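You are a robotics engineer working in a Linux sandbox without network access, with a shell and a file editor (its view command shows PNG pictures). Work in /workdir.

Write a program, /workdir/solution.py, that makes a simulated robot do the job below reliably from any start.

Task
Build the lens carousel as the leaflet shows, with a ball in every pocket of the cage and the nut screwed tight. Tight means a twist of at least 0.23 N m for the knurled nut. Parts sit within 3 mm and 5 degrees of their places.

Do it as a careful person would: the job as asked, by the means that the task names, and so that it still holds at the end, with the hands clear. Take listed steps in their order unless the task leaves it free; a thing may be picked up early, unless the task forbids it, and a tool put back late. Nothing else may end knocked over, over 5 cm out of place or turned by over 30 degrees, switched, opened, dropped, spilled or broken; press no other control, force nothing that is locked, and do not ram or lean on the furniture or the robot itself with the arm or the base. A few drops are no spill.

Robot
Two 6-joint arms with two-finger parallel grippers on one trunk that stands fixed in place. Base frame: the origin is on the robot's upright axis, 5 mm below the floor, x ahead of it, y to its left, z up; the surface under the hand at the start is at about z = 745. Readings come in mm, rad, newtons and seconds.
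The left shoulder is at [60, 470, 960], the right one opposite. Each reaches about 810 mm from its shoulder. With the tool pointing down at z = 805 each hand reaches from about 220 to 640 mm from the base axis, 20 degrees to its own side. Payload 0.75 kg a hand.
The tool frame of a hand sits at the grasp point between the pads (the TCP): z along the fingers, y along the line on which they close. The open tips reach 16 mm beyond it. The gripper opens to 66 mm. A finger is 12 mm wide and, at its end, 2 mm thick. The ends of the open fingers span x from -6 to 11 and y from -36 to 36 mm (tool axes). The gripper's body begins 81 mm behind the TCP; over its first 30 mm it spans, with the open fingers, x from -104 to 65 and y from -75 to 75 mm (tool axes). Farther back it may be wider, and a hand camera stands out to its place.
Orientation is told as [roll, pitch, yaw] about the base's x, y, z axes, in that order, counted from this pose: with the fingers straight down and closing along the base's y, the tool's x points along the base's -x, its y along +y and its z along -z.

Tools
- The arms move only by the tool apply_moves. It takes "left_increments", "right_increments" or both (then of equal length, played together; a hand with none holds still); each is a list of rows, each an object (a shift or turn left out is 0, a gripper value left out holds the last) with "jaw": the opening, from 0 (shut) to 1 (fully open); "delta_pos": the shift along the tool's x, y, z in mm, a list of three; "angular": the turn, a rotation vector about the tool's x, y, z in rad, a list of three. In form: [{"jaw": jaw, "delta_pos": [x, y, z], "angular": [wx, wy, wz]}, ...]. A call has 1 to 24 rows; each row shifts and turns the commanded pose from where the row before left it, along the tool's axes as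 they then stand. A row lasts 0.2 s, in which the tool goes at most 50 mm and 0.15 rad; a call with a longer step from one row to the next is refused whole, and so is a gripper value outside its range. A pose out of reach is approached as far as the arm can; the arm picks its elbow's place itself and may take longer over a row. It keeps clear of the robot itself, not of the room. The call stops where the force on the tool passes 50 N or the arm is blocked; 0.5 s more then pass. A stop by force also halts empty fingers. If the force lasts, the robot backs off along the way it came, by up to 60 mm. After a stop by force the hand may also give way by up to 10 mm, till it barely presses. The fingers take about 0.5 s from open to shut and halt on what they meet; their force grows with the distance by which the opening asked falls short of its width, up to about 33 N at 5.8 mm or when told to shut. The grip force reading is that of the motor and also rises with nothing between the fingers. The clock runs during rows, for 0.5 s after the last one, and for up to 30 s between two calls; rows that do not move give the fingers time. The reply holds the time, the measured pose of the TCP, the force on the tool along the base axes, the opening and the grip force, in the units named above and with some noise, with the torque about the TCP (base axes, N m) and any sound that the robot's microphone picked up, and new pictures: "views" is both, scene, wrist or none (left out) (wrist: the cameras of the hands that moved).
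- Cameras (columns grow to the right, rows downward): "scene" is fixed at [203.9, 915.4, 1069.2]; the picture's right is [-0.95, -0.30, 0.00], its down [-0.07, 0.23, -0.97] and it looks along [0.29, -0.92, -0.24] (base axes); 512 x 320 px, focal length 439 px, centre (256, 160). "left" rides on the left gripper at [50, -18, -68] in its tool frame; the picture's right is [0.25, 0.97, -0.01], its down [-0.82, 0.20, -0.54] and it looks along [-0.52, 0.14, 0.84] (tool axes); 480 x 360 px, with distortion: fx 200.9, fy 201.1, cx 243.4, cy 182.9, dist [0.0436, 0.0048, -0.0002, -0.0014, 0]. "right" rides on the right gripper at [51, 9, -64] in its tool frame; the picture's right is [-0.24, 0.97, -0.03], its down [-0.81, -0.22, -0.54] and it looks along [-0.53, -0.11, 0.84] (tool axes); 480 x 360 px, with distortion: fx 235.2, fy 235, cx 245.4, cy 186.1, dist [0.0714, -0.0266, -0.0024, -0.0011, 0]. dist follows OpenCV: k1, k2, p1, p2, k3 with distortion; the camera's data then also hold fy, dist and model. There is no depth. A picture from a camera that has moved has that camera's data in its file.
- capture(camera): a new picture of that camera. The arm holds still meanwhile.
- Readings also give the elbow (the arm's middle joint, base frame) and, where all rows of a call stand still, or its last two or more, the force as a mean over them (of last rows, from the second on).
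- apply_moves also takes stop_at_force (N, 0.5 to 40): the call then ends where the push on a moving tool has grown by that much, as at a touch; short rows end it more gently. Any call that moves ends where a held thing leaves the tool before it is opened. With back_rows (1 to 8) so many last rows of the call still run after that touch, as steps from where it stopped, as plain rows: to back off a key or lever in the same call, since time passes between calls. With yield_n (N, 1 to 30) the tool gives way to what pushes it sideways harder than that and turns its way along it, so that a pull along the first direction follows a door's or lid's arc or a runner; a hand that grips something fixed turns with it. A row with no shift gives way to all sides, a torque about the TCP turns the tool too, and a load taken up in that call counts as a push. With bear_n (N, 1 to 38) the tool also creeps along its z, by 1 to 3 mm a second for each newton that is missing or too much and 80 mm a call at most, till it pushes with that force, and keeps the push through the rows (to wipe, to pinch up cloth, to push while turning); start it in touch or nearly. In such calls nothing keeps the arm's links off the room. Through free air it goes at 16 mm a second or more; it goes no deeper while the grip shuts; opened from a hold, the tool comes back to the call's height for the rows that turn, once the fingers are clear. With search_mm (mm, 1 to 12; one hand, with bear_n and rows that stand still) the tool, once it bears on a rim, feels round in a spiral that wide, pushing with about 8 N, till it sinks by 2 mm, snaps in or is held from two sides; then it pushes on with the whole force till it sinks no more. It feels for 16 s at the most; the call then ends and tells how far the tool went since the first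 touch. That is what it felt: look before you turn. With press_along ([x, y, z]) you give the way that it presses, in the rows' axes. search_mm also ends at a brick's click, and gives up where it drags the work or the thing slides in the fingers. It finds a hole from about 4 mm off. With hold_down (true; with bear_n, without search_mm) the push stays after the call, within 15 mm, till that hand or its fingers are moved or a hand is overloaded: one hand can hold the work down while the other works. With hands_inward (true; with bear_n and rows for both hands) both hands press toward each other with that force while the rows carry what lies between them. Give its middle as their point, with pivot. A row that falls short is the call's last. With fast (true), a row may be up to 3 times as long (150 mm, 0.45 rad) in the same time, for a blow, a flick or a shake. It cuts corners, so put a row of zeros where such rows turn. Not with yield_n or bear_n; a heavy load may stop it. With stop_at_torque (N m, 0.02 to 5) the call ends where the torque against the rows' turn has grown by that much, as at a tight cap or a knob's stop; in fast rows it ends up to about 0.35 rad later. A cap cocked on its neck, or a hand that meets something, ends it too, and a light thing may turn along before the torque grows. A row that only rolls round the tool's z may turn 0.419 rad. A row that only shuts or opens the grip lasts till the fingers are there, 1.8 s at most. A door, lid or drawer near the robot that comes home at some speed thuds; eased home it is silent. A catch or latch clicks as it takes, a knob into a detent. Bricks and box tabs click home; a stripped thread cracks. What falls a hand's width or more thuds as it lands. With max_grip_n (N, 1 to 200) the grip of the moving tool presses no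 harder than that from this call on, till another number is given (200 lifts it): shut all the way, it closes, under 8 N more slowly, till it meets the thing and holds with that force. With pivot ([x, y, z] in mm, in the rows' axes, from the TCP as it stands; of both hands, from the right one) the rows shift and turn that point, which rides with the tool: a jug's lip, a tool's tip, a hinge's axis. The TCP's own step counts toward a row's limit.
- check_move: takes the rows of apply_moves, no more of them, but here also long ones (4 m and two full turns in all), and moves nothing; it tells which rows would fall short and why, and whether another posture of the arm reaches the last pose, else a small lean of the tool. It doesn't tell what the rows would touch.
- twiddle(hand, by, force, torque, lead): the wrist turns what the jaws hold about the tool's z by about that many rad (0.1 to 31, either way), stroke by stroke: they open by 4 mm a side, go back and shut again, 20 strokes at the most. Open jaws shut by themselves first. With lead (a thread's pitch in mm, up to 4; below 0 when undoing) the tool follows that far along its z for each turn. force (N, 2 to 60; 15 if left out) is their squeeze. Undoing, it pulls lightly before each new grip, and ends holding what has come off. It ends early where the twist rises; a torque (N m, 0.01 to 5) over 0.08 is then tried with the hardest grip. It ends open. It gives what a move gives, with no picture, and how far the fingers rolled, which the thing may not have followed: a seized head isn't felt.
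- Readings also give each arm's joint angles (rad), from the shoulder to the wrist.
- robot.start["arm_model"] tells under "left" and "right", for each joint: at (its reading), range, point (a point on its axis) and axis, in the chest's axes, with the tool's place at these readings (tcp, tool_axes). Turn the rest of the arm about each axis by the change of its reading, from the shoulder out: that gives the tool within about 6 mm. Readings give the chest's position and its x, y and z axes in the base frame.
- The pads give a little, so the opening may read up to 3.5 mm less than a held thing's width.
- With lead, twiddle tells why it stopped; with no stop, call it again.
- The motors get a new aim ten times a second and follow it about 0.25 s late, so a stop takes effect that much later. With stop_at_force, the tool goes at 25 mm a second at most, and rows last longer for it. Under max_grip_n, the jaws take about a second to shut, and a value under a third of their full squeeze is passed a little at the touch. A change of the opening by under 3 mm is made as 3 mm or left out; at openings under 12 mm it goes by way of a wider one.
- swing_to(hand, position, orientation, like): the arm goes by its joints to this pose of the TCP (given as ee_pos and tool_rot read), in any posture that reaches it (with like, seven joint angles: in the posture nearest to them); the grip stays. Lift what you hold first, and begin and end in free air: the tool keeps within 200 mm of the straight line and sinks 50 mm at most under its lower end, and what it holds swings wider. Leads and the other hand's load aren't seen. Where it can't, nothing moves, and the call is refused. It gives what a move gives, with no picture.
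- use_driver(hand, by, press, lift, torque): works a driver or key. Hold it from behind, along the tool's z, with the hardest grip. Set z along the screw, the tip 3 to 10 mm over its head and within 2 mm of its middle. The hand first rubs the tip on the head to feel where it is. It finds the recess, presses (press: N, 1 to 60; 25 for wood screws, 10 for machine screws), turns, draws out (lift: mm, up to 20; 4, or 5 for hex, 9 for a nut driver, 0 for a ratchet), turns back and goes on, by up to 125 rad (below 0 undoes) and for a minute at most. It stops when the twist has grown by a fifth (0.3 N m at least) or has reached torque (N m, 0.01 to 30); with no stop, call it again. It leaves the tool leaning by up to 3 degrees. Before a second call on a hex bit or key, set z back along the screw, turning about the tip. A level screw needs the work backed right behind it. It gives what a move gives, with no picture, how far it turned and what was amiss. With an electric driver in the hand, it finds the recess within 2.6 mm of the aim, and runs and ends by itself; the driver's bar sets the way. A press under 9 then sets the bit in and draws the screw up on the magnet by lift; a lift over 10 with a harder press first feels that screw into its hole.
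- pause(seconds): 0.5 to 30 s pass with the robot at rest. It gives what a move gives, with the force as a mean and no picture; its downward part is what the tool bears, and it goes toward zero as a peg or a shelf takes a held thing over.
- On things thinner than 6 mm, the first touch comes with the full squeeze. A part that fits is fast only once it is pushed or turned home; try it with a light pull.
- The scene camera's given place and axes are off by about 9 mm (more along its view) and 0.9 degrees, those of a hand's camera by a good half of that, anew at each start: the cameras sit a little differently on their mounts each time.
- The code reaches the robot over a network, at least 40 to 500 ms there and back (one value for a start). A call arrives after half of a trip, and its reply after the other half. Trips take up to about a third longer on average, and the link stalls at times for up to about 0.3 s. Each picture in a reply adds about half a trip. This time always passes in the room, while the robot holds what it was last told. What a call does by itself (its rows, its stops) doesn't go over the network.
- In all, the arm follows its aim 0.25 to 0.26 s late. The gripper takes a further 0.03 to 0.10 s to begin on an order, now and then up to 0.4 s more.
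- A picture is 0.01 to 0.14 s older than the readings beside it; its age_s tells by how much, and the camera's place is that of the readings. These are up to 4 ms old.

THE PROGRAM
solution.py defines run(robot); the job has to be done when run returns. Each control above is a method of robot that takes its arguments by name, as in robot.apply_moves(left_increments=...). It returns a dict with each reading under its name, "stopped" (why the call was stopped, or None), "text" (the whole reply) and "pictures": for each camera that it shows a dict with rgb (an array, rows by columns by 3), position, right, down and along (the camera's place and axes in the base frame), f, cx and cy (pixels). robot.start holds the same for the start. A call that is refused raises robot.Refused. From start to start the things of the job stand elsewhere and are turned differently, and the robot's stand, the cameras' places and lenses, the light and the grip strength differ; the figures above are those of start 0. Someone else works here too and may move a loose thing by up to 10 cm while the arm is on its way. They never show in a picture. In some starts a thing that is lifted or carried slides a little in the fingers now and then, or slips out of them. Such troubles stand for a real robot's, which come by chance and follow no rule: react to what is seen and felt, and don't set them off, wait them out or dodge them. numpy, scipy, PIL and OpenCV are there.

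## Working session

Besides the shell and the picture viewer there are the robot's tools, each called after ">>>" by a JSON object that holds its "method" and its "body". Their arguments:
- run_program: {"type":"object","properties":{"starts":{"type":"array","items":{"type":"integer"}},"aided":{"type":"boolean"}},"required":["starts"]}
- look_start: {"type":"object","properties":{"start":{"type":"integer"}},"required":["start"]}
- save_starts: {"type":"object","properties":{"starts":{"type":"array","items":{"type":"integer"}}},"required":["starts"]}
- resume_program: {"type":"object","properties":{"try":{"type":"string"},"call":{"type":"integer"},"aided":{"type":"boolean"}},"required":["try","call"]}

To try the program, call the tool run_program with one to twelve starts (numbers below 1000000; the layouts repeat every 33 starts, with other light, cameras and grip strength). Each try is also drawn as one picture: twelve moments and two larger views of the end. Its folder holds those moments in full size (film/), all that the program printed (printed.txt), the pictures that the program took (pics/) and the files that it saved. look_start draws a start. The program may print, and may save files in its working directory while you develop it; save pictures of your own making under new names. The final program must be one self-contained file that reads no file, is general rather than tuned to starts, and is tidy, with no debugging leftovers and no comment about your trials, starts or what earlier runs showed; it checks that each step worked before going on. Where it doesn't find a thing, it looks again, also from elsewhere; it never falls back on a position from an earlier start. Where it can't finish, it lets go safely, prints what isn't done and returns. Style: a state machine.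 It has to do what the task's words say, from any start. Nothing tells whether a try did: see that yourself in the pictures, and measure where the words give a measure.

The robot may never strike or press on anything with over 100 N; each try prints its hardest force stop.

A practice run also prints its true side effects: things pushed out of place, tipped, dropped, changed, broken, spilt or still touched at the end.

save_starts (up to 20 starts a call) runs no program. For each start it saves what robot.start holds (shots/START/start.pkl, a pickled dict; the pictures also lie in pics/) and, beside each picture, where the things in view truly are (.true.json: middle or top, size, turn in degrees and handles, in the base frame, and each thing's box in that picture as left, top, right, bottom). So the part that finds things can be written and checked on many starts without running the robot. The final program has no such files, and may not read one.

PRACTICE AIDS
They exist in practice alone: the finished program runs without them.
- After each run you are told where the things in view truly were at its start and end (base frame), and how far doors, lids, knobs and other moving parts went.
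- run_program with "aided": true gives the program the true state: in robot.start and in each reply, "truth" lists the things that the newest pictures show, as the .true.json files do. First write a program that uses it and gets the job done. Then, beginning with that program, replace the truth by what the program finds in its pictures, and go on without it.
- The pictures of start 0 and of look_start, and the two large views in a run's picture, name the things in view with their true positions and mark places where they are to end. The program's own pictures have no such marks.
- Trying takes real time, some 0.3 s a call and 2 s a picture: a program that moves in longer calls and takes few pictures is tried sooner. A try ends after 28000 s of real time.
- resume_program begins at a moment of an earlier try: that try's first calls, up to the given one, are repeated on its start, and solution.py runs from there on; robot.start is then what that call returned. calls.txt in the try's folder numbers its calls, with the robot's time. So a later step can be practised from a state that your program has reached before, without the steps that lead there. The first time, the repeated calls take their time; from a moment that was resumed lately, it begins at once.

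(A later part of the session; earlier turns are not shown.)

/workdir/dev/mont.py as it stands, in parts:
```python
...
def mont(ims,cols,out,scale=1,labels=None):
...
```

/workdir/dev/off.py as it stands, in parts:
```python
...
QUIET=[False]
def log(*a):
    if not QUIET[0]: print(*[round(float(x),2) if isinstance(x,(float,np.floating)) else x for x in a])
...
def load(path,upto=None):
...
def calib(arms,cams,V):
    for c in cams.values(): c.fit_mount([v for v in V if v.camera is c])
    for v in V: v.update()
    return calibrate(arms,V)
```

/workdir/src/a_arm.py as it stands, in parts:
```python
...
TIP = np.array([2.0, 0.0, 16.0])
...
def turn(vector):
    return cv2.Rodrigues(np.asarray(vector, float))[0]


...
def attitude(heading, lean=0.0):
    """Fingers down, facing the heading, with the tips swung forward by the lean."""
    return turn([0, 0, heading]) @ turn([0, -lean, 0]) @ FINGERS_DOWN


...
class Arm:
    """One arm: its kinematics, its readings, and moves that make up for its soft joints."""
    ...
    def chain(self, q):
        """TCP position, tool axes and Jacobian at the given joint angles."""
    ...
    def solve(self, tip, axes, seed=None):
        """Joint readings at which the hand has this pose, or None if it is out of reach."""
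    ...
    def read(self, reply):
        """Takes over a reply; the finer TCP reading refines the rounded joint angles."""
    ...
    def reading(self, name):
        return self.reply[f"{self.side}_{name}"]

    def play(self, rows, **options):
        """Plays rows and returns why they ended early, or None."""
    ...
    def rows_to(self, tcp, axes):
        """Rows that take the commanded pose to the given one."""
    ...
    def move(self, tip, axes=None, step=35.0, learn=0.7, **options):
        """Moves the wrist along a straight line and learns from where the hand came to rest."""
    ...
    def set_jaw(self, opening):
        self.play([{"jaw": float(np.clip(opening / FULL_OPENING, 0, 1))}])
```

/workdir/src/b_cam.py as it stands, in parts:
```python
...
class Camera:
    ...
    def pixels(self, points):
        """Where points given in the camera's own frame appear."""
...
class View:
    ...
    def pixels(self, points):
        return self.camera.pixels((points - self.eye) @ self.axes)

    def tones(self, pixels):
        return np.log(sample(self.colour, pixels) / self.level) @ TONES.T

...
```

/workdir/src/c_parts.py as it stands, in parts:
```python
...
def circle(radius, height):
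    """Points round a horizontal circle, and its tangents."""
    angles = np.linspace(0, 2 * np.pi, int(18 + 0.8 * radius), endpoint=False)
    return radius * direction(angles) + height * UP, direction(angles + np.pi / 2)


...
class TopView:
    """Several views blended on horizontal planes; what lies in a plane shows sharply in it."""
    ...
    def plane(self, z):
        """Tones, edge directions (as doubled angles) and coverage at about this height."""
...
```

```bash
cd /workdir && cat src/c_parts.py
```

```text
# ---------------------------------------------------------------- parts

@dataclass(frozen=True)
class Kind:
    """A round part at nominal size."""
    name: str
    tubes: tuple  # coaxial bodies: outer radius, inner radius, bottom, top
    rims: tuple  # circles that show as edges: radius, height; the first two are the plainest
    colours: tuple = ()  # circles of known colour: radius, height, colour

    @property
    def radius(self):
        return self.tubes[0][0]

    @property
    def height(self):
        return self.tubes[-1][3]


# Lowest and highest brightness (against the picture's median), redness and yellowness.
WOOD = ((-1.2, 0.25, 0.25), (1.2, 1.0, 1.5))
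STEEL = ((-1.5, -0.13, -0.2), (1.5, 0.15, 0.22))
WHITE = ((0.0, -0.12, -0.15), (2.0, 0.17, 0.27))
BLACK = ((-2.5, -0.12, -0.17), (-0.35, 0.13, 0.2))
BRASS = ((-1.2, 0.0, 0.85), (1.4, 0.5, 2.5))
BRONZE = ((-1.2, 0.28, 0.4), (1.2, 0.8, 1.2))

BASE = Kind("base", ((85, 0, 0, 15), (32.7, 0, 15, 22), (4, 0, 22, 83.5)),
            ((85, 15), (32.7, 22), (85, 0), (32.7, 15), (3.2, 83.5)), ((60, 15, WOOD), (22, 22, STEEL)))
RACE = Kind("race", ((56, 33.5, 0, 6),),
            ((56, 6), (33.5, 6), (56, 0), (33.5, 0)), ((38, 6, STEEL), (52, 6, STEEL)))
BUSH = Kind("bush", ((8, 4.5, 0, 43.5),),
            ((8, 42), (4.5, 43.5), (8, 0)), ((8, 22, BRONZE), (6.2, 43.5, BRONZE)))
CAGE = Kind("cage", ((58, 8.5, 0, 4.5), (14, 8.5, 4.5, 13)),
            ((58, 4.5), (8.5, 13), (58, 0), (14, 13)), ((27, 4.5, WHITE),))
BALL = Kind("ball", ((8, 0, 2, 14),),
            ((8, 8), (5.7, 12)), ((3.5, 14, STEEL),))
DISC = Kind("disc", ((56, 8.5, 0, 2), (14, 8.5, 2, 11.5)),
            ((56, 2), (8.5, 11.5), (56, 0), (14, 11.5)), ((24, 2, STEEL), (45, 2, STEEL)))
PLATTER = Kind("platter", ((85, 8.5, 0, 11.5), (22.5, 8.5, 11.5, 25.5)),
               ((85, 11.5), (8.5, 25.5), (85, 0), (22, 25.5)), ((55, 11.5, WOOD), (15, 25.5, WOOD)))
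WASHER = Kind("washer", ((14, 4.8, 0, 3),),
              ((14, 3), (4.8, 3), (14, 0), (4.8, 0)), ((9.5, 3, BRASS),))
NUT = Kind("nut", ((16, 4, 0, 15.8),),
           ((16, 15.8), (4, 15.8), (16, 0)), ((10, 15.8, BLACK),))
POCKETS, POCKET_CIRCLE, POCKET_RADIUS = 9, 45.0, 8.7


def circle(radius, height):
    """Points round a horizontal circle, and its tangents."""
    angles = np.linspace(0, 2 * np.pi, int(18 + 0.8 * radius), endpoint=False)
    return radius * direction(angles) + height * UP, direction(angles + np.pi / 2)


def ball_outline(eye):
    """A polished ball's silhouette and the horizon that it mirrors."""
    middle = BALL.radius * UP
    sight = (eye - middle) / np.linalg.norm(eye - middle)
    across = np.linalg.svd(sight[None])[2][[1, 2, 0]]
    points, tangents = circle(BALL.radius, 0)
    horizon = sight + points / BALL.radius - 0.08 * UP
    horizon *= BALL.radius / np.linalg.norm(horizon, axis=1, keepdims=True)
    onward = np.roll(horizon, -1, 0) - np.roll(horizon, 1, 0)
    return np.vstack([points @ across, horizon]) + middle, np.vstack([tangents @ across, onward])


def likeness(tones, colour):
    """1 for tones within the colour's range, falling to 0 outside it."""
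    outside = (tones - np.clip(tones, *colour)) / [0.3, 0.1, 0.15]
    return np.exp(-(outside ** 2).sum(-1))


@dataclass(eq=False)
class Part:
    """A part somewhere in the room; its foot is the middle of its underside."""
    kind: Kind
    foot: np.ndarray
    size: float
    axes: np.ndarray = field(default_factory=lambda: np.eye(3))
    score: float = 0.0

    @property
    def tilt(self):
        return np.arccos(np.clip(self.axes[2, 2], -1, 1))

    def world(self, points):
        return self.foot + self.size * points @ self.axes.T

    def local(self, points):
        return (points - self.foot) @ self.axes / self.size

    def changed(self, x):
        """Shifted (mm), turned (hundredths of a rad) and grown (percent)."""
        return replace(self, foot=self.foot + x[:3], axes=turn(x[3:6] / 100) @ self.axes,
                       size=self.size * (1 + x[6] / 100))

    def pockets(self):
        """Middles of the cage's pockets at its upper face, in its own frame."""
        return POCKET_CIRCLE * direction(np.arange(POCKETS) * 2 * np.pi / POCKETS) + CAGE.tubes[0][3] * UP

    def outline(self, eye):
        """Edge points and their tangents as seen from the eye, in the part's own frame."""
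        eye = self.local(eye)
        if self.kind is BALL:
            return ball_outline(eye)
        curves = [circle(*rim) for rim in self.kind.rims]
        for radius, _, bottom, top in self.kind.tubes:
            if top - bottom > 20 and flat(eye) > radius:
                heights = np.arange(bottom + 2, top - 2, 2.5)[:, None] * UP
                for angle in bearing(eye) + np.array([-1, 1]) * np.arccos(radius / flat(eye)):
                    curves.append((radius * direction(angle) + heights, np.tile(UP, (len(heights), 1))))
        if self.kind is CAGE:
            points, tangents = circle(POCKET_RADIUS, 0)
            curves += [(points[::2] + middle, tangents[::2]) for middle in self.pockets()]
        return tuple(np.vstack(column) for column in zip(*curves))

    def hides(self, points, eye):
        """Which of the points this part covers from the eye."""
        points = self.local(points)
        sight = self.local(eye) - points
        nearest = -(points[:, :2] * sight[:, :2]).sum(1) / (flat(sight) ** 2 + 1e-9)
        covered = np.zeros(len(points), bool)
        for outer, inner, bottom, top in self.kind.tubes:
            enter, leave = np.sort(np.clip([(z - points[:, 2]) / (sight[:, 2] + 1e-9)
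                                            for z in (bottom + 0.1, top - 0.1)], 0, 1), 0)
            radii = [flat(points + t[:, None] * sight) for t in (enter, leave, np.clip(nearest, enter, leave))]
            covered |= (leave > enter) & (radii[2] < outer - 0.1) & (np.maximum(*radii[:2]) > inner + 0.1)
        return covered

    def visible(self, view, others=()):
        """The outline's points that show in a view: own frame, pixels and picture normals."""
        points, tangents = self.outline(view.eye)
        world = self.world(points)
        pixels = view.pixels(world)
        shown = (sample(view.clear, pixels) > 0) & ((world - view.eye) @ view.axes[:, 2] > 20)
        for part in (*others, self):
            if shown.any() and (part is not self or self.kind is not BALL):
                shown &= ~part.hides(world, view.eye)
        normal = normals(pixels, view.pixels(self.world(points + 0.1 * tangents)))
        return points[shown], pixels[shown], normal[shown]


def edge_agreement(view, pixels, normal, spacing=1.0):
    """Near 1 where the picture has a clear edge across the normal, about 0 on plain or busy ground."""
    along = normal[..., ::-1] * [1, -1]
    across, lengthwise = (((view.tones(pixels + spacing * d) - view.tones(pixels - spacing * d)) ** 2).sum(-1)
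                          for d in (normal, along))
    return (across - lengthwise) / (across + lengthwise + 0.01)


def nearest_edges(view, pixels, normal, reach):
    """The best edge within reach along each normal, and how far to trust it."""
    offsets = np.arange(-reach, reach + 0.01, 0.25)
    normal, along = normal[:, None], (normal[:, ::-1] * [1, -1])[:, None]
    line = pixels[:, None] + normal * offsets[:, None]
    before, after = (np.mean([sample(view.colour, line + side * normal + a * along) for a in (-1, 0, 1)], 0)
                     for side in (-0.7, 0.7))
    rise = np.linalg.norm((after - before) / before.mean(1, keepdims=True) @ TONES.T, axis=2)
    peaks = np.zeros_like(rise)
    peaks[:, 1:-1] = rise[:, 1:-1] * (rise[:, 1:-1] >= np.maximum(rise[:, :-2], rise[:, 2:]))
    best = (peaks * np.exp(-(offsets / reach) ** 2)).argmax(1)
    index = np.arange(len(pixels))
    return line[index, best], np.clip(peaks[index, best] / 0.12, 0, 1) ** 2


def fit(part, views, others=(), shift=5.0, rise=5.0, tilt=0.0, grow=0.0, reaches=(5, 3, 2, 1.5)):
    """Fits a part to the edges in the views; the arguments tell how far off it may be."""
    spread = np.array([shift, shift, rise, 100 * tilt, 100 * tilt, 10 * (part.kind is CAGE), 100 * grow]) + 1e-3
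    x = np.zeros(7)
    for reach in reaches:
        sights = [(view, *part.changed(x).visible(view, others)) for view in views]
        matches = [(view, points, normal, *nearest_edges(view, pixels, normal, reach))
                   for view, points, pixels, normal in sights if len(points) > 5]
        if not matches:
            return replace(part, score=0.0)

        def misses(y):
            trial = part.changed(y)
            return np.concatenate([((view.pixels(trial.world(points)) - edges) * normal).sum(1)
                                   for view, points, normal, edges, _ in matches])

        trust = 0.2 * np.concatenate([match[-1] for match in matches])
        for _ in range(2):
            x = robust_step(misses, x, trust, reach / 3, spread ** -2.0)
    part = part.changed(x)
    agreement = np.concatenate([edge_agreement(view, *part.visible(view, others)[1:]) for view, *_ in matches])
    part.score = agreement.sum() / (len(agreement) + 5)
    return part


def snap(part, views, shifts, others=()):
    """The part moved by that one of the shifts at which its outline agrees best with the views."""
    total = np.zeros(len(shifts))
    for view in views:
        points, _, normal = part.visible(view, others)
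        some = slice(None, None, len(points) // 120 + 1)
        pixels = view.pixels(part.world(points[some]) + shifts[:, None])
        total += (edge_agreement(view, pixels, normal[some], 1.5) * sample(view.clear, pixels)).sum(1)
    return replace(part, foot=part.foot + shifts[(total - 0.01 * np.linalg.norm(shifts, axis=1)).argmax()])


def shifts_within(sideways, upright, step):
    across, up = (step * np.arange(-round(span / step), round(span / step) + 1) for span in (sideways, upright / 1.5))
    return lattice(across, across, 1.5 * up)


def best_views(part, views, count=6):
    """The views that show the most of a part, from near and from above."""
    def merit(view):
        sight = view.eye - part.foot
        return len(part.visible(view)[0]) * sight[2] ** 2 / np.linalg.norm(sight) ** 3

    return sorted(views, key=merit)[-count:]


def colour_match(part, views, others=()):
    """How well the part's least fitting face has its colour, in the better half of the views."""
    matches = []
    for radius, height, colour in part.kind.colours:
        points, values = part.world(circle(radius, height)[0]), []
        for view in views:
            pixels = view.pixels(points)
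            shown = sample(view.clear, pixels) > 0
            for other in (*others, part):
                shown &= ~other.hides(points, view.eye)
            if shown.sum() > 3:
                values.append(likeness(view.tones(pixels[shown]), colour).mean())
        matches.append(np.mean(sorted(values)[len(values) // 2:]) if values else 0.0)
    return min(matches)


def turned_to_pockets(cage, views):
    """The cage turned about its axis so that its pockets lie on those in the views."""
    def agreement(trial):
        return sum(edge_agreement(view, *trial.visible(view)[1:], spacing=2.0).sum() for view in views)

    steps = np.linspace(0, 2 * np.pi / POCKETS, 20, endpoint=False)
    return max((replace(cage, axes=cage.axes @ turn(angle * UP)) for angle in steps), key=agreement)


class TopView:
    """Several views blended on horizontal planes; what lies in a plane shows sharply in it."""

    def __init__(self, views, low, high, cell):
        self.views, self.low, self.cell = views, np.array(low[:2], float), cell
        self.coarse = np.ceil((np.array(high[:2]) - self.low) / (8 * cell)).astype(int)
        self.planes = {}

    def place(self, index, z):
        return at_height(self.low + self.cell * np.array(index), z)

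    def pixels(self, points):
        return ((points[..., :2] - self.low) / self.cell)[..., ::-1]

    def plane(self, z):
        """Tones, edge directions (as doubled angles) and coverage at about this height."""
        z = 4 * round(z / 4)
        if z not in self.planes:
            grid = lattice(*(start + self.cell * (8 * np.arange(n) + 3.5) for start, n in zip(self.low, self.coarse)),
                           [z]).reshape(*self.coarse, 3)
            total, cover = 1e-9, 1e-9
            for view in self.views:
                sight = view.eye - grid
                steep = (sight[..., 2] / np.linalg.norm(sight, axis=2)) ** 8 * (200 / sight[..., 2]) ** 2
                maps = cv2.resize(np.dstack([view.pixels(grid), steep]).astype(np.float32), None, fx=8, fy=8)
                soft = np.clip(2 * cv2.blur(view.clear.astype(np.float32), (31, 31), borderType=cv2.BORDER_CONSTANT) - 1, 0, 1)
                values = sample(np.dstack([view.colour / view.level, soft * view.clear]), maps[..., :2])
                weight = values[..., 3:] * maps[..., 2:]
                total, cover = total + weight * values[..., :3], cover + weight
            tones = np.log(total / cover) @ TONES.T
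            seen = cv2.erode((cover[..., 0] > 0.003).astype(np.uint8), np.ones((3, 3)))
            gx, gy = (cv2.Sobel(tones, -1, *order, scale=0.25) for order in ((0, 1), (1, 0)))
            xx, yy, xy = (gx * gx).sum(2), (gy * gy).sum(2), (gx * gy).sum(2)
            self.planes[z] = tones, np.array([xx - yy, 2 * xy]) * (seen / (xx + yy + 0.005)), seen
        return self.planes[z]

    def ring(self, radius):
        """A ring's weights, and the directions that edges along it have."""
        steps = self.cell * np.arange(-int(radius / self.cell) - 2, int(radius / self.cell) + 3)
        offsets = steps[:, None] + 1j * steps
        weights = np.exp(-((abs(offsets) - radius) / self.cell) ** 2)
        doubled = 2 * np.angle(offsets)
        return weights / weights.sum(), np.array([np.cos(doubled), np.sin(doubled)])

    def response(self, kind, z, size):
        """How much each spot looks like the part, standing at height z."""
        shape = 0
        for radius, height in kind.rims[:2]:
            weights, directions = self.ring(radius * size)
            for channel, along in zip(self.plane(z + height * size)[1], directions):
                shape = shape + cv2.filter2D(channel, -1, weights * along) / 2
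        radius, height, colour = kind.colours[-1]
        tones, _, seen = self.plane(z + height * size)
        return shape * (0.2 + cv2.filter2D(likeness(tones, colour) * seen, -1, self.ring(radius * size)[0]))

    def candidates(self, kind, levels, sizes, count):
        """The likeliest places for a part, the best first."""
        options = lattice(levels, sizes)
        responses = np.array([self.response(kind, *option) for option in options], np.float32)
        best = responses.max(0)
        window = np.ones((2 * int(min(kind.radius, 30) / self.cell) + 1,) * 2)
        peaks = np.argwhere((best == cv2.dilate(best, window)) & (best > 0.08))
        parts = []
        for i, j in sorted(peaks, key=lambda peak: -best[tuple(peak)])[:count]:
            z, size = options[responses[:, i, j].argmax()]
            parts.append(Part(kind, self.place((i, j), z), size, score=best[i, j]))
        return parts


def confirm(guess, views, others=(), sideways=6.0, upright=6.0, grow=0.0):
    """Fits a part near a guess and scores it by its edges and its colour."""
    views = best_views(guess, views)
    wide = guess.kind.radius > 50
    if guess.kind is CAGE:
        guess = turned_to_pockets(guess, views)
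    part = snap(guess, views, shifts_within(sideways, upright, 1.5), others)
    part = fit(part, views, others, rise=upright / 2, tilt=0.1 * (wide and guess.kind is not BASE), grow=grow,
               reaches=(8, 5, 3, 2, 1.5) if wide else (3, 2, 1.5))
    part.score *= np.sqrt(colour_match(part, views, others))
    return part


def plausible(part):
    return part.score > (0.33 if part.kind is BALL else 0.5)
```

```bash
cd /workdir && cat dev/build.py dev/head.py dev/off.py src/x_survey.py tmp/det.py tmp/fs.py
```

```text
# usage: build.py [final] [parts...]  -> solution.py (debug lines end in '#D'); also writes dev/sol.py for offline use
import sys,glob
a=sys.argv[1:];final='final' in a;a=[x for x in a if x!='final']
src='\n\n'.join(open(f).read() for f in (a or sorted(glob.glob('/workdir/src/[a-m]_*.py'))))
if final: out=''.join(l for l in src.splitlines(True) if not l.rstrip().endswith('#D'))
else: out=src+open('/workdir/dev/head.py').read()
open('/workdir/solution.py','w').write(out);print(len(out.splitlines()),'lines')


import pickle as _pk, time as _tm
np.set_printoptions(precision=1, suppress=True, linewidth=200)
_LOG = open('log.txt', 'w'); _CALLS = []; _T = {}
def log(*a): print(*[round(float(x), 2) if isinstance(x, (float, np.floating)) else x for x in a], file=_LOG, flush=True)
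def truth(n): return [(*map(int, t['centre'][:2]), int(t['foot_top_z'][0]) if t['tilt'] < 3 else int(t['centre'][2]), t['tilt'], int(t['yaw'])) for t in _T.get('t', []) if t['name'].endswith(n)]
class _Spy:
    def __init__(s, r): s._r = r; s.start = r.start; s.Refused = r.Refused; _CALLS.append(('start', {}, r.start))
    def __getattr__(s, n):
        def f(**k):
            o = getattr(s._r, n)(**k); _CALLS.append((n, k, {a: b for a, b in o.items() if a != 'text'}))
            if o.get('truth'): _T['t'] = o['truth']
            x = {a: b for a, b in o.items() if not a.startswith(('left_', 'right_', 'chest', 't', 'pict', 'stopped')) and 'joints allow' not in a and b}
            if x: log('   extra', x)
            if n == 'capture': log('   pic', len(_CALLS) - 1)
            return o
        return f
_run = run
def run(robot):
    t = _tm.time()
    try: _run(_Spy(robot))
    finally:
        log('real', _tm.time() - t, 'cpu', _tm.process_time()); _pk.dump(_CALLS, open('log.pkl', 'wb'))
# offline harness: exec the sources, rebuild views from a log.pkl
import glob,pickle,types,sys,time
import numpy as np
sys.path.insert(0,'/workdir/dev')
from mont import mont
np.set_printoptions(precision=1,suppress=True,linewidth=220)
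QUIET=[False]
def log(*a):
    if not QUIET[0]: print(*[round(float(x),2) if isinstance(x,(float,np.floating)) else x for x in a])
def truth(n): return ''
for _f in sorted(glob.glob('/workdir/src/[a-m]_*.py')): exec(compile(open(_f).read(),_f,'exec'))
def load(path,upto=None):
    L=pickle.load(open(f'/workdir/runs/{path}/log.pkl','rb'));rb=types.SimpleNamespace(start=L[0][2])
    arms=[Arm(rb,'right'),Arm(rb,'left')];cams={a.side:Camera(a) for a in arms};V=[];T={}
    for i,(n,k,o) in enumerate(L):
        if 'left_ee_pos' in o: last=o
        for h,p in (o.get('pictures') or {}).items():
            if h in cams:
                cams[h].arm.read(last);v=View(cams[h],p);v.call=i;v.truth=o.get('truth') or [];V.append(v)
                if len(V)<=22:
                  for t in v.truth:
                    nm=t['name'].split()[-1];c=np.r_[t['centre'][:2],t['foot_top_z'][0] if nm!='ball' and t['tilt']<2 else t['centre'][2]-t['size'][2]/2,t['tilt'],t['yaw'],t['size'][0]]
                    if all(flat(c-d)>5 for d in T.setdefault(nm,[])): T[nm].append(c)
        if upto and len(V)>=upto: break
    return arms,cams,V,T
def calib(arms,cams,V):
    for c in cams.values(): c.fit_mount([v for v in V if v.camera is c])
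    for v in V: v.update()
    return calibrate(arms,V)
SURVEY = [(280, 120, 980, -0.3, 0.0), (380, 40, 960, -0.9, 0.2), (440, 130, 950, -0.2, 0.3),
          (300, 270, 920, -0.7, 0.0), (450, 270, 990, 0.3, 0.1), (470, 330, 920, -0.2, 0.4),
          (260, 380, 970, 0.2, 0.0), (440, 430, 930, 0.5, 0.0), (450, 520, 980, -0.4, 0.2),
          (300, 530, 930, -0.1, 0.0)]
def run(robot):
    R, L = Arm(robot, 'right'), Arm(robot, 'left')
    L.move([300, 400, 980], attitude(-.3))
    for a, S in ((R, SURVEY), (L, SURVEY[::-1])):
        for x, y, z, h, l in S:
            a.move([x, y * a.sign, z], attitude(h * a.sign, l)); a.play([{}]); robot.capture(camera=a.side)
exec(open('/workdir/dev/off.py').read())
QUIET[0]=True
for s in sys.argv[2:]:
    arms,cams,V,T=load(f'{sys.argv[1]}_start{s}',22);calib(arms,cams,V);sc=T['base'][0][5]/170;t0=time.time()
    top=TopView(V,[180,-540],[780,680],1.6)
    def ver(c,**k):
        if c.kind is CAGE: c=turned_to_pockets(c,V)
        p=fit(c,V,tilt=.1*(c.kind.radius>50 and c.kind is not BASE),**k);p.r=c.score;p.c=colour_match(p,V);return p
    B=[ver(c,grow=.03) for c in top.candidates(BASE,np.arange(720,765,8),np.arange(.92,1.09,.02),3)]
    b=max(B,key=lambda p:p.score*p.c);off=b.foot-T['base'][0][:3];known=[b]
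    def show(P): return ' '.join(('*' if any(flat(p.foot-off-t[:3])<10 for t in T.get(p.kind.name,[])) else '')+f'{p.r*100:.0f}/{p.score*100:.0f}/{p.c*100:.0f}' for p in P)
    out=[f'{s} size {b.size/sc:.3f} dz {off[2]:.1f} t {time.time()-t0:.0f}',show(B)]
    for k in (PLATTER,CAGE,RACE,DISC,NUT,WASHER,BUSH,BALL):
        C=[c for c in top.candidates(k,b.foot[2]+np.array([0,9,16])*b.size,[b.size],60) if all(flat(c.foot-o.foot)>o.kind.radius*o.size for o in known)][:13 if k is BALL else 2 if k.radius>50 else 3]
        P=[ver(c) for c in C];out.append(k.name[:2]+' '+show(P))
        if P: known.append(max(P,key=lambda p:p.score*p.c))
    print(' | '.join(out),f't {time.time()-t0:.0f}',flush=True)
exec(open('/workdir/dev/off.py').read())
QUIET[0]=True;ims=[]
for s in range(33,45):
    arms,cams,V,T=load(f'015_start{s}');sp=calib(arms,cams,V);sc=T['base'][0][5]/170
    b=confirm(Part(BASE,T['base'][0][:3],sc),V,sideways=12)
    top=TopView(V,b.foot-340,b.foot+340,2.);tones,edges,seen=top.plane(b.foot[2]+2)
    ref=np.median(sample(tones,top.pixels(b.world(circle(100,0)[0]))),0);d=tones-ref
    free=((d[...,1]+.6*d[...,2]<.2)&(np.hypot(*edges)<.45)&(seen>0)).astype(np.uint8)
    c=top.pixels(b.foot).round().astype(int);cv2.circle(free,tuple(map(int,c)),int(98*sc/2),1,-1)
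    D=cv2.distanceTransform(free,cv2.DIST_L2,5)*2
    im=np.clip(np.exp(tones@np.linalg.inv(TONES).T)*130-25,0,255).astype(np.uint8)[:,:,::-1].copy();im[free==0]//=2;im[D>85*sc+5]=(255,200,0)
    for p in sp[sp[:,2]>b.foot[2]+45]: cv2.circle(im,tuple(map(int,top.pixels(p))),1,(255,0,255),-1)
    ims.append(im)
mont(ims,4,'tmp/m.png')
```

View /workdir/start0/pics/000_scene.png

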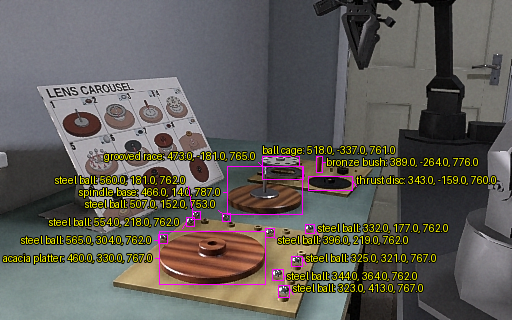

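```bash
cd /workdir && cat dev/mont.py dev/tr.py; ls shots/0 shots/0/pics; python -c "
import json;d=json.load(open('shots/0/pics/000_scene.true.json'));print(type(d));print(json.dumps(d)[:1800])"; ls runs | tail -20
```

```text
import cv2,sys,numpy as np
def mont(ims,cols,out,scale=1,labels=None):
    ims=[cv2.imread(i) if isinstance(i,str) else i for i in ims]
    if scale!=1: ims=[cv2.resize(i,None,fx=scale,fy=scale,interpolation=cv2.INTER_CUBIC if scale>1 else cv2.INTER_AREA) for i in ims]
    h=max(i.shape[0] for i in ims);w=max(i.shape[1] for i in ims)
    rows=(len(ims)+cols-1)//cols
    M=np.zeros((rows*h,cols*w,3),np.uint8)
    for k,i in enumerate(ims):
        i=i.copy()
        if i.ndim==2: i=cv2.cvtColor(i,cv2.COLOR_GRAY2BGR)
        if labels: cv2.putText(i,str(labels[k]),(3,14),0,0.5,(0,255,255),1)
        M[k//cols*h:k//cols*h+i.shape[0],k%cols*w:k%cols*w+i.shape[1]]=i
    cv2.imwrite(out,M)
if __name__=='__main__':
    fs=sys.argv[4:]
    mont(fs,int(sys.argv[2]),sys.argv[1],float(sys.argv[3]),[f.split('/')[-1][:-4] for f in fs])
import json,glob,pickle
import numpy as np
def truth(s):
    out={}
    for c in ('scene','right','left'):
        for t in json.load(open(f'/workdir/shots/{s}/pics/000_{c}.true.json'))['things']:
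            out[(t['name'],tuple(t['centre']))]=t
    return list(out.values())
if __name__=='__main__':
  for s in range(33):
    T=truth(s)
    print('==',s, sum(t['name']=='steel ball' for t in T),'balls', [ (t['size'][0]) for t in T if t['name']=='steel ball'][:1], sorted(int(t['foot_top_z'][0]) for t in T if t['name']=='steel ball'))
    if s<9:
      for t in T:
        if t['name']!='steel ball': print('  ',t['name'],t['centre'],t['size'],t['tilt'],t['foot_top_z'],{k:v for k,v in t.items() if k not in('name','centre','size','yaw','tilt','foot_top_z','box')})
shots/0:
pics
start.pkl

shots/0/pics:
000_left.json
000_left.png
000_left.true.json
000_right.json
000_right.png
000_right.true.json
000_scene.json
000_scene.png
000_scene.true.json
<class 'dict'>
{"time_s": 0.0, "things": [{"name": "spindle base", "centre": [466.0, 14.0, 787.0], "size": [169.0, 169.0, 83.0], "yaw": 78.0, "tilt": 0, "foot_top_z": [745.0, 828.0], "box": [227, 166, 302, 214]}, {"name": "grooved race", "centre": [473.0, -181.0, 765.0], "size": [112.0, 110.0, 6.0], "yaw": 76.0, "tilt": 0, "foot_top_z": [762.0, 768.0], "box": [262, 166, 303, 179]}, {"name": "bronze bush", "centre": [389.0, -264.0, 776.0], "size": [16.0, 16.0, 43.0], "yaw": 3.0, "tilt": 0, "foot_top_z": [754.0, 797.0], "box": [316, 156, 322, 172]}, {"name": "ball cage", "centre": [518.0, -337.0, 761.0], "size": [114.0, 115.0, 13.0], "yaw": 92.0, "tilt": 0, "foot_top_z": [754.0, 767.0], "box": [262, 156, 299, 166]}, {"name": "steel ball", "centre": [323.0, 413.0, 767.0], "size": [16.0, 16.0, 16.0], "yaw": -89.0, "tilt": 0, "foot_top_z": [759.0, 775.0], "box": [278, 285, 289, 297]}, {"name": "steel ball", "centre": [565.0, 304.0, 762.0], "size": [16.0, 16.0, 16.0], "yaw": 21.0, "tilt": 0, "foot_top_z": [754.0, 770.0], "box": [158, 234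, 167, 243]}, {"name": "steel ball", "centre": [325.0, 321.0, 767.0], "size": [16.0, 16.0, 16.0], "yaw": -89.0, "tilt": 0, "foot_top_z": [759.0, 775.0], "box": [291, 256, 302, 266]}, {"name": "steel ball", "centre": [396.0, 219.0, 762.0], "size": [16.0, 16.0, 16.0], "yaw": 49.0, "tilt": 0, "foot_top_z": [754.0, 770.0], "box": [265, 228, 274, 237]}, {"name": "steel ball", "centre": [344.0, 364.0, 762.0], "size": [16.0, 16.0, 16.0], "yaw": 147.0, "tilt": 0, "foot_top_z": [754.0, 770.0], "box": [272, 269, 283, 280]}, {"name": "steel ball", "centre": [554.0, 218.0, 762.0], "size": [16.0, 16.0, 16.0], "yaw": -106.0, "tilt": 0, "foot_top_z": [754.0, 770.0], "box": [186, 217, 194, 226]}, {"name": "steel ball", "centre": [507.0, 152.0, 753.0], "size": [16.0, 16.0, 1
007_start4
008_start4
009_start4
010_start4
011_start4
012_start4
013_start4
014_start4
015_start33
015_start34
015_start35
015_start36
015_start37
015_start38
015_start39
015_start40
015_start41
015_start42
015_start43
015_start44
```

```bash
cd /workdir && cat > tmp/tv.py <<'E'
exec(open('/workdir/dev/off.py').read())
QUIET[0]=True;ims=[]
for s in sys.argv[1:]:
    arms,cams,V,T=load(s,22);sp=calib(arms,cams,V);sc=T['base'][0][5]/170
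    top=TopView(V,[150,-560],[800,700],1.7);tones,edges,seen=top.plane(T['base'][0][2]+10)
    im=np.clip(np.exp(tones@np.linalg.inv(TONES).T)*130-25,0,255).astype(np.uint8)[:,:,::-1].copy()
    for p in sp[sp[:,2]>T['base'][0][2]+45]: cv2.circle(im,tuple(map(int,top.pixels(p))),1,(255,0,255),-1)
    for a in arms: cv2.circle(im,tuple(map(int,top.pixels(a.shoulder))),int(592/1.7),(255,255,0),1)
    ims.append(im[::-1,::-1])
mont(ims,2,'tmp/m.png',labels=sys.argv[1:])
E
OMP_NUM_THREADS=1 python tmp/tv.py 015_start39 015_start41 015_start44 015_start35
```

```text
(no output)
```

View /workdir/tmp/m.png

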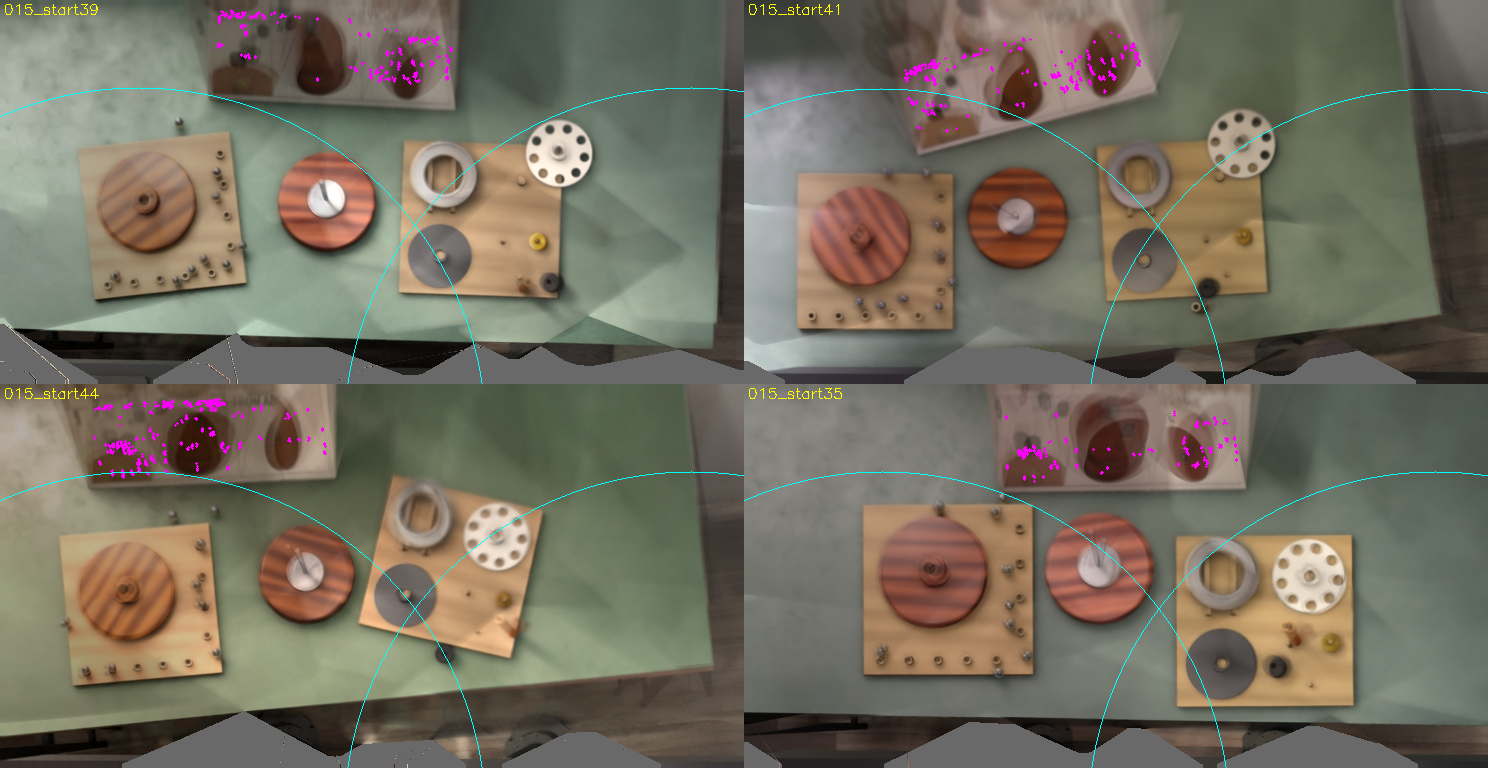

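```bash
cd /workdir && cat > tmp/k.py <<'E'
exec(open('/workdir/dev/off.py').read())
import os
np.set_printoptions(precision=2)
for path in sys.argv[1:]:
    L=pickle.load(open(f'/workdir/runs/{path}/log.pkl','rb'));rb=types.SimpleNamespace(start=L[0][2])
    for side in ('right','left'):
        a=Arm(rb,side);p,R=a.command;X=[];Y=[]
        for n,k,o in L[1:]:
            rows=k.get(side+'_increments')
            if not rows: continue
            for r in rows:
                p=p+R@np.array(r.get('delta_pos',[0,0,0]));R=R@turn(r.get('angular',[0,0,0]))
            a.read(o)
            if o['stopped']: break
            qc=a.solve(p+R@TIP,R,a.q)
            if qc is None: continue
            J=a.chain(a.q)[2];tau=J.T@np.r_[np.array(a.reading('force'))/1000,a.reading('ft_torque')]
            X.append(qc-a.q);Y.append(-tau)
        X=np.array(X);Y=np.array(Y)
        print(path,side,len(X),np.array([1/np.polyfit(Y[:,j],X[:,j],1)[0] for j in range(6)]),np.array([np.corrcoef(Y[:,j],X[:,j])[0,1] for j in range(6)]),Y.std(0))
E
OMP_NUM_THREADS=1 python tmp/k.py 015_start33 015_start34 015_start35 015_start36; ls runs/013_start4 runs/014_start4; python - <<'E'
import pickle
s=pickle.load(open('/workdir/shots/0/start.pkl','rb'));print(s['arm_model']['left'])
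E
```

```text
015_start33 right 20 [ 72.92 334.34 171.41 -47.26 344.75  12.45] [ 0.4   0.11  0.65 -0.27  0.31  0.2 ] [0.2  0.38 1.03 0.1  0.67 0.02]
015_start33 left 21 [-307.5  -275.84  233.34  -65.01  162.49   20.78] [-0.09 -0.11  0.47 -0.17  0.49  0.15] [0.17 0.28 1.   0.08 0.61 0.02]
015_start34 right 20 [  101.99  -223.19   131.92   -22.56 -1098.23   -13.91] [ 0.51 -0.13  0.82 -0.45 -0.11 -0.22] [0.19 0.32 1.03 0.09 0.66 0.03]
015_start34 left 21 [ 180.87 -312.36  187.93  -66.65  295.53    6.39] [ 0.24 -0.07  0.71 -0.28  0.46  0.46] [0.21 0.2  0.96 0.13 0.63 0.02]
015_start35 right 20 [ -538.59  1872.95   131.55  -195.02 -1288.22   -21.9 ] [-0.11  0.02  0.9  -0.05 -0.1  -0.09] [0.22 0.32 1.07 0.09 0.69 0.01]
015_start35 left 21 [ 367.27 -149.42  208.97 -159.77  215.19  -27.86] [ 0.14 -0.35  0.77 -0.09  0.59 -0.13] [0.22 0.33 1.17 0.11 0.73 0.02]
015_start36 right 20 [ 146.56 -310.58  169.15   78.76 1526.91   10.56] [ 0.29 -0.09  0.8   0.16  0.08  0.29] [0.14 0.3  1.03 0.1  0.65 0.02]
015_start36 left 21 [-153.47  -48.73  188.76   59.32  304.84  221.82] [-0.38 -0.62  0.76  0.23  0.42  0.02] [0.2  0.26 1.06 0.11 0.65 0.03]
runs/013_start4:
calls.txt
film
film.png
log.pkl
log.txt
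pics
printed.txt
solution.py

runs/014_start4:
calls.txt
film
film.png
log.pkl
log.txt
pics
printed.txt
solution.py
{'at': [1.04772, 0.20333, 0.0, 1.23604, 0.0, 1.71775, 1.04371], 'range': [[-3.05433, 3.05433], [-1.81514, 1.22173], [0.0, 0.0], [0.03491, 3.10669], [-3.05433, 3.05433], [-1.8326, 2.19911], [-3.05433, 3.05433]], 'point': [[60.0, 470.0, -48.1], [60.0, 470.0, 0.0], [60.0, 470.0, 0.0], [119.4, 367.0, 281.8], [218.5, 195.2, 308.0], [268.0, 109.4, 321.1], [267.2, 110.8, 216.4]], 'axis': [[0.0, 0.0, -1.0], [0.8663, 0.4996, 0.0], [0.0, 0.0, 0.0], [0.8663, 0.4996, 0.0], [-0.4953, 0.8588, -0.131], [0.8663, 0.4996, 0.0], [0.0078, -0.0135, 0.9999]], 'slides': [False, False, False, False, False, False, False], 'tcp': [266.5, 112.0, 121.4], 'tool_axes': [[-1.0, 0.0032, 0.007], [0.0033, 0.9999, 0.0135], [-0.007, 0.0135, -0.9999]]}
```

```bash
cd /workdir && cat > src/x_k.py <<'E'
def run(robot):
    R, L = Arm(robot, 'right'), Arm(robot, 'left')
    L.move([300, 400, 980], attitude(-.3))
    a=R; np.set_printoptions(precision=2)
    a.move([420,-600,900],attitude(0)); a.set_jaw(0); a.move([420,-600,790]); a.move([420,-600,770])
    def rep(t):
        a.play([{},{}])
        p,Rr=a.command; qc=a.solve(p+Rr@TIP,Rr,a.q); J=a.chain(a.q)[2]
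        F=np.array(a.reading('force')); tau=J.T@np.r_[F/1000,a.reading('ft_torque')]
        log('K',t,a.tip,'F',F,'lag',(qc-a.q)*100,'tau',-tau)
    rep('free')
    q0=a.solve(np.array([420,-600,735.]),attitude(0))
    K=np.array([80,80,80,10,10,5.])
    for F in ([0,0,0],[0,0,-3],[0,0,-8],[0,0,-15],[0,0,-20],[4,0,-20],[-4,0,-20],[0,4,-20],[0,-4,-20],[0,0,-8],[0,0,0]):
        J=a.chain(q0)[2]; q=q0+J[:3].T@np.array(F)/1000/K
        a.play(a.rows_to(*a.chain(q)[:2])); rep(F)
    a.move([420,-600,900])
E
python dev/build.py src/a_arm.py src/x_k.py
```

```text
269 lines
```

>>> {"method": "run_program", "body": {"starts": [35], "aided": true}}

```text
start 35: the program ran to its end; ended at 31 s after 29 calls; force stops 0; side effects: none; picture: runs/016_start35/film.png
truly, at the start (base frame, mm): spindle base middle [482.0, 102.0, 776.0], turned -79.0 degrees; grooved race middle [471.0, -108.0, 752.0], turned -93.0 degrees; bronze bush middle [363.0, -235.0, 764.0], turned -111.0 degrees; ball cage middle [471.0, -255.0, 748.0], turned 144.0 degrees; steel ball middle [342.0, 468.0, 749.0], turned -117.0 degrees; steel ball middle [478.0, 256.0, 749.0], turned -35.0 degrees; steel ball middle [601.0, 266.0, 740.0], turned -152.0 degrees; steel ball middle [579.0, 372.0, 749.0], turned -147.0 degrees; steel ball middle [306.0, 271.0, 749.0], turned -160.0 degrees; steel ball middle [334.0, 224.0, 749.0], turned -90.0 degrees; steel ball middle [573.0, 278.0, 749.0], turned -98.0 degrees; steel ball middle [419.0, 252.0, 749.0], turned 154.0 degrees; steel ball middle [385.0, 252.0, 749.0], turned 51.0 degrees; thrust disc middle [324.0, -107.0, 747.0], turned -175.0 degrees; acacia platter middle [473.0, 382.0, 754.0], turned -89.0 degrees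; brass washer middle [357.0, -294.0, 750.0], turned 62.0 degrees
truly, at the end (base frame, mm): spindle base middle [482.0, 102.0, 776.0], turned -79.0 degrees; grooved race middle [471.0, -108.0, 752.0], turned -93.0 degrees; bronze bush middle [363.0, -235.0, 764.0], turned -111.0 degrees; ball cage middle [471.0, -255.0, 748.0], turned 144.0 degrees; steel ball middle [342.0, 468.0, 749.0], turned -117.0 degrees; steel ball middle [478.0, 256.0, 749.0], turned -35.0 degrees; steel ball middle [601.0, 266.0, 740.0], turned -152.0 degrees; steel ball middle [579.0, 372.0, 749.0], turned -147.0 degrees; steel ball middle [306.0, 271.0, 749.0], turned -160.0 degrees; steel ball middle [334.0, 224.0, 749.0], turned -90.0 degrees; steel ball middle [573.0, 278.0, 749.0], turned -98.0 degrees; steel ball middle [419.0, 252.0, 749.0], turned 154.0 degrees; steel ball middle [385.0, 252.0, 749.0], turned 51.0 degrees; thrust disc middle [324.0, -107.0, 747.0], turned -175.0 degrees; acacia platter middle [473.0, 382.0, 754.0], turned -89.0 degrees; brass washer middle [357.0, -294.0, 750.0], turned 62.0 degrees
```

```bash
cd /workdir && grep -v "  mv" runs/016_start35/log.txt
```

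```text
K free [ 420.09 -599.42  768.99] F [-1.8  1.3  1.8] lag [-0.27  0.17 -1.06 -3.62  0.08  2.55] tau [-0.24  0.21 -0.64 -0.08 -0.53 -0.  ]
K [0, 0, 0] [ 421.96 -595.89  734.25] F [-0.3  0.5  1.8] lag [-0.09 -0.3   0.22 -3.2   0.05  1.76] tau [-0.15  0.56  0.09 -0.01 -0.13  0.01]
K [0, 0, -3] [ 416.17 -593.79  728.08] F [ 1.2 -0.8  1.9] lag [-0.12 -0.13  0.13 -3.13  0.17  2.51] tau [ 0.14  0.95  0.87  0.04  0.2  -0.  ]
K [0, 0, -8] [ 408.07 -589.31  717.3 ] F [0.5 0.1 0.8] lag [-0.39 -0.33  0.61 -3.52  0.2   2.43] tau [-0.11  0.53  0.45 -0.02  0.21  0.01]
K [0, 0, -15] [ 392.63 -584.11  703.57] F [1.4 0.2 1.7] lag [-0.43 -0.06  0.39 -3.21  0.15  2.08] tau [-0.25  0.86  0.76 -0.07  0.17  0.02]
K [0, 0, -20] [ 385.65 -585.8   695.74] F [ 2.2 -4.5  6.1] lag [ 0.64  0.13  1.45 -3.04  0.2   2.16] tau [1.22 2.9  2.29 0.33 0.45 0.01]
K [4, 0, -20] [ 400.92 -587.96  694.1 ] F [-1.9 -2.4  2.3] lag [ 0.87 -0.87 -0.69 -3.14 -0.12  3.33] tau [ 0.99  0.45 -0.26  0.32 -0.34  0.06]
K [-4, 0, -20] [ 359.18 -585.29  694.73] F [ 5.1 -8.   3.4] lag [ 1.85  0.78  1.36 -2.54  1.18  0.26] tau [ 2.04  3.02  3.85  0.47  1.36 -0.16]
K [0, 4, -20] [ 364.26 -584.65  693.68] F [ -8.2 -12.6  10.2] lag [ 5.17  0.1   0.05 -0.17 -1.53  4.86] tau [ 4.6   2.48 -0.42  1.89 -1.03  0.3 ]
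K [0, -4, -20] [ 381.09 -591.33  692.84] F [-0.8  0.8  1.2] lag [-0.86 -0.58 -0.3  -3.26 -0.92  1.96] tau [-0.1   0.05 -0.43 -0.14 -0.34 -0.05]
K [0, 0, -8] [ 397.54 -585.59  707.7 ] F [-0.4  0.3 -3.1] lag [-0.44 -2.47 -0.64 -3.36  0.18  2.31] tau [-0.11 -1.13 -0.56  0.04  0.06  0.05]
K [0, 0, 0] [ 413.25 -591.34  724.08] F [-0.4  0.3 -2.1] lag [-0.39 -2.65 -0.55 -3.33 -0.32  2.25] tau [-0.08 -0.8  -0.47  0.02  0.01  0.02]
real 17.77 cpu 0.48
```

```bash
cd /workdir && sed -i 's/420,-600/480,-410/g' src/x_k.py && python dev/build.py src/a_arm.py src/x_k.py
```

```text
269 lines
```

>>> {"method": "run_program", "body": {"starts": [35], "aided": true}}

```text
start 35: the program ran to its end; ended at 32 s after 29 calls; force stops 4, the hardest at 71 N; side effects: none; picture: runs/017_start35/film.png
truly, at the start (base frame, mm): spindle base middle [482.0, 102.0, 776.0], turned -79.0 degrees; grooved race middle [471.0, -108.0, 752.0], turned -93.0 degrees; bronze bush middle [363.0, -235.0, 764.0], turned -111.0 degrees; ball cage middle [471.0, -255.0, 748.0], turned 144.0 degrees; steel ball middle [342.0, 468.0, 749.0], turned -117.0 degrees; steel ball middle [478.0, 256.0, 749.0], turned -35.0 degrees; steel ball middle [601.0, 266.0, 740.0], turned -152.0 degrees; steel ball middle [579.0, 372.0, 749.0], turned -147.0 degrees; steel ball middle [306.0, 271.0, 749.0], turned -160.0 degrees; steel ball middle [334.0, 224.0, 749.0], turned -90.0 degrees; steel ball middle [573.0, 278.0, 749.0], turned -98.0 degrees; steel ball middle [419.0, 252.0, 749.0], turned 154.0 degrees; steel ball middle [385.0, 252.0, 749.0], turned 51.0 degrees; thrust disc middle [324.0, -107.0, 747.0], turned -175.0 degrees; acacia platter middle [473.0, 382.0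, 754.0], turned -89.0 degrees; brass washer middle [357.0, -294.0, 750.0], turned 62.0 degrees
truly, at the end (base frame, mm): spindle base middle [482.0, 102.0, 776.0], turned -79.0 degrees; grooved race middle [471.0, -108.0, 752.0], turned -93.0 degrees; bronze bush middle [363.0, -235.0, 764.0], turned -111.0 degrees; ball cage middle [471.0, -255.0, 748.0], turned 144.0 degrees; steel ball middle [342.0, 468.0, 749.0], turned -117.0 degrees; steel ball middle [478.0, 256.0, 749.0], turned -35.0 degrees; steel ball middle [601.0, 266.0, 740.0], turned -152.0 degrees; steel ball middle [579.0, 372.0, 749.0], turned -147.0 degrees; steel ball middle [306.0, 271.0, 749.0], turned -160.0 degrees; steel ball middle [334.0, 224.0, 749.0], turned -90.0 degrees; steel ball middle [573.0, 278.0, 749.0], turned -98.0 degrees; steel ball middle [419.0, 252.0, 749.0], turned 154.0 degrees; steel ball middle [385.0, 252.0, 749.0], turned 51.0 degrees; thrust disc middle [324.0, -107.0, 747.0], turned -175.0 degrees; acacia platter middle [473.0, 382.0, 754.0], turned -89.0 degrees; brass washer middle [357.0, -294.0, 750.0], turned 62.0 degrees
```

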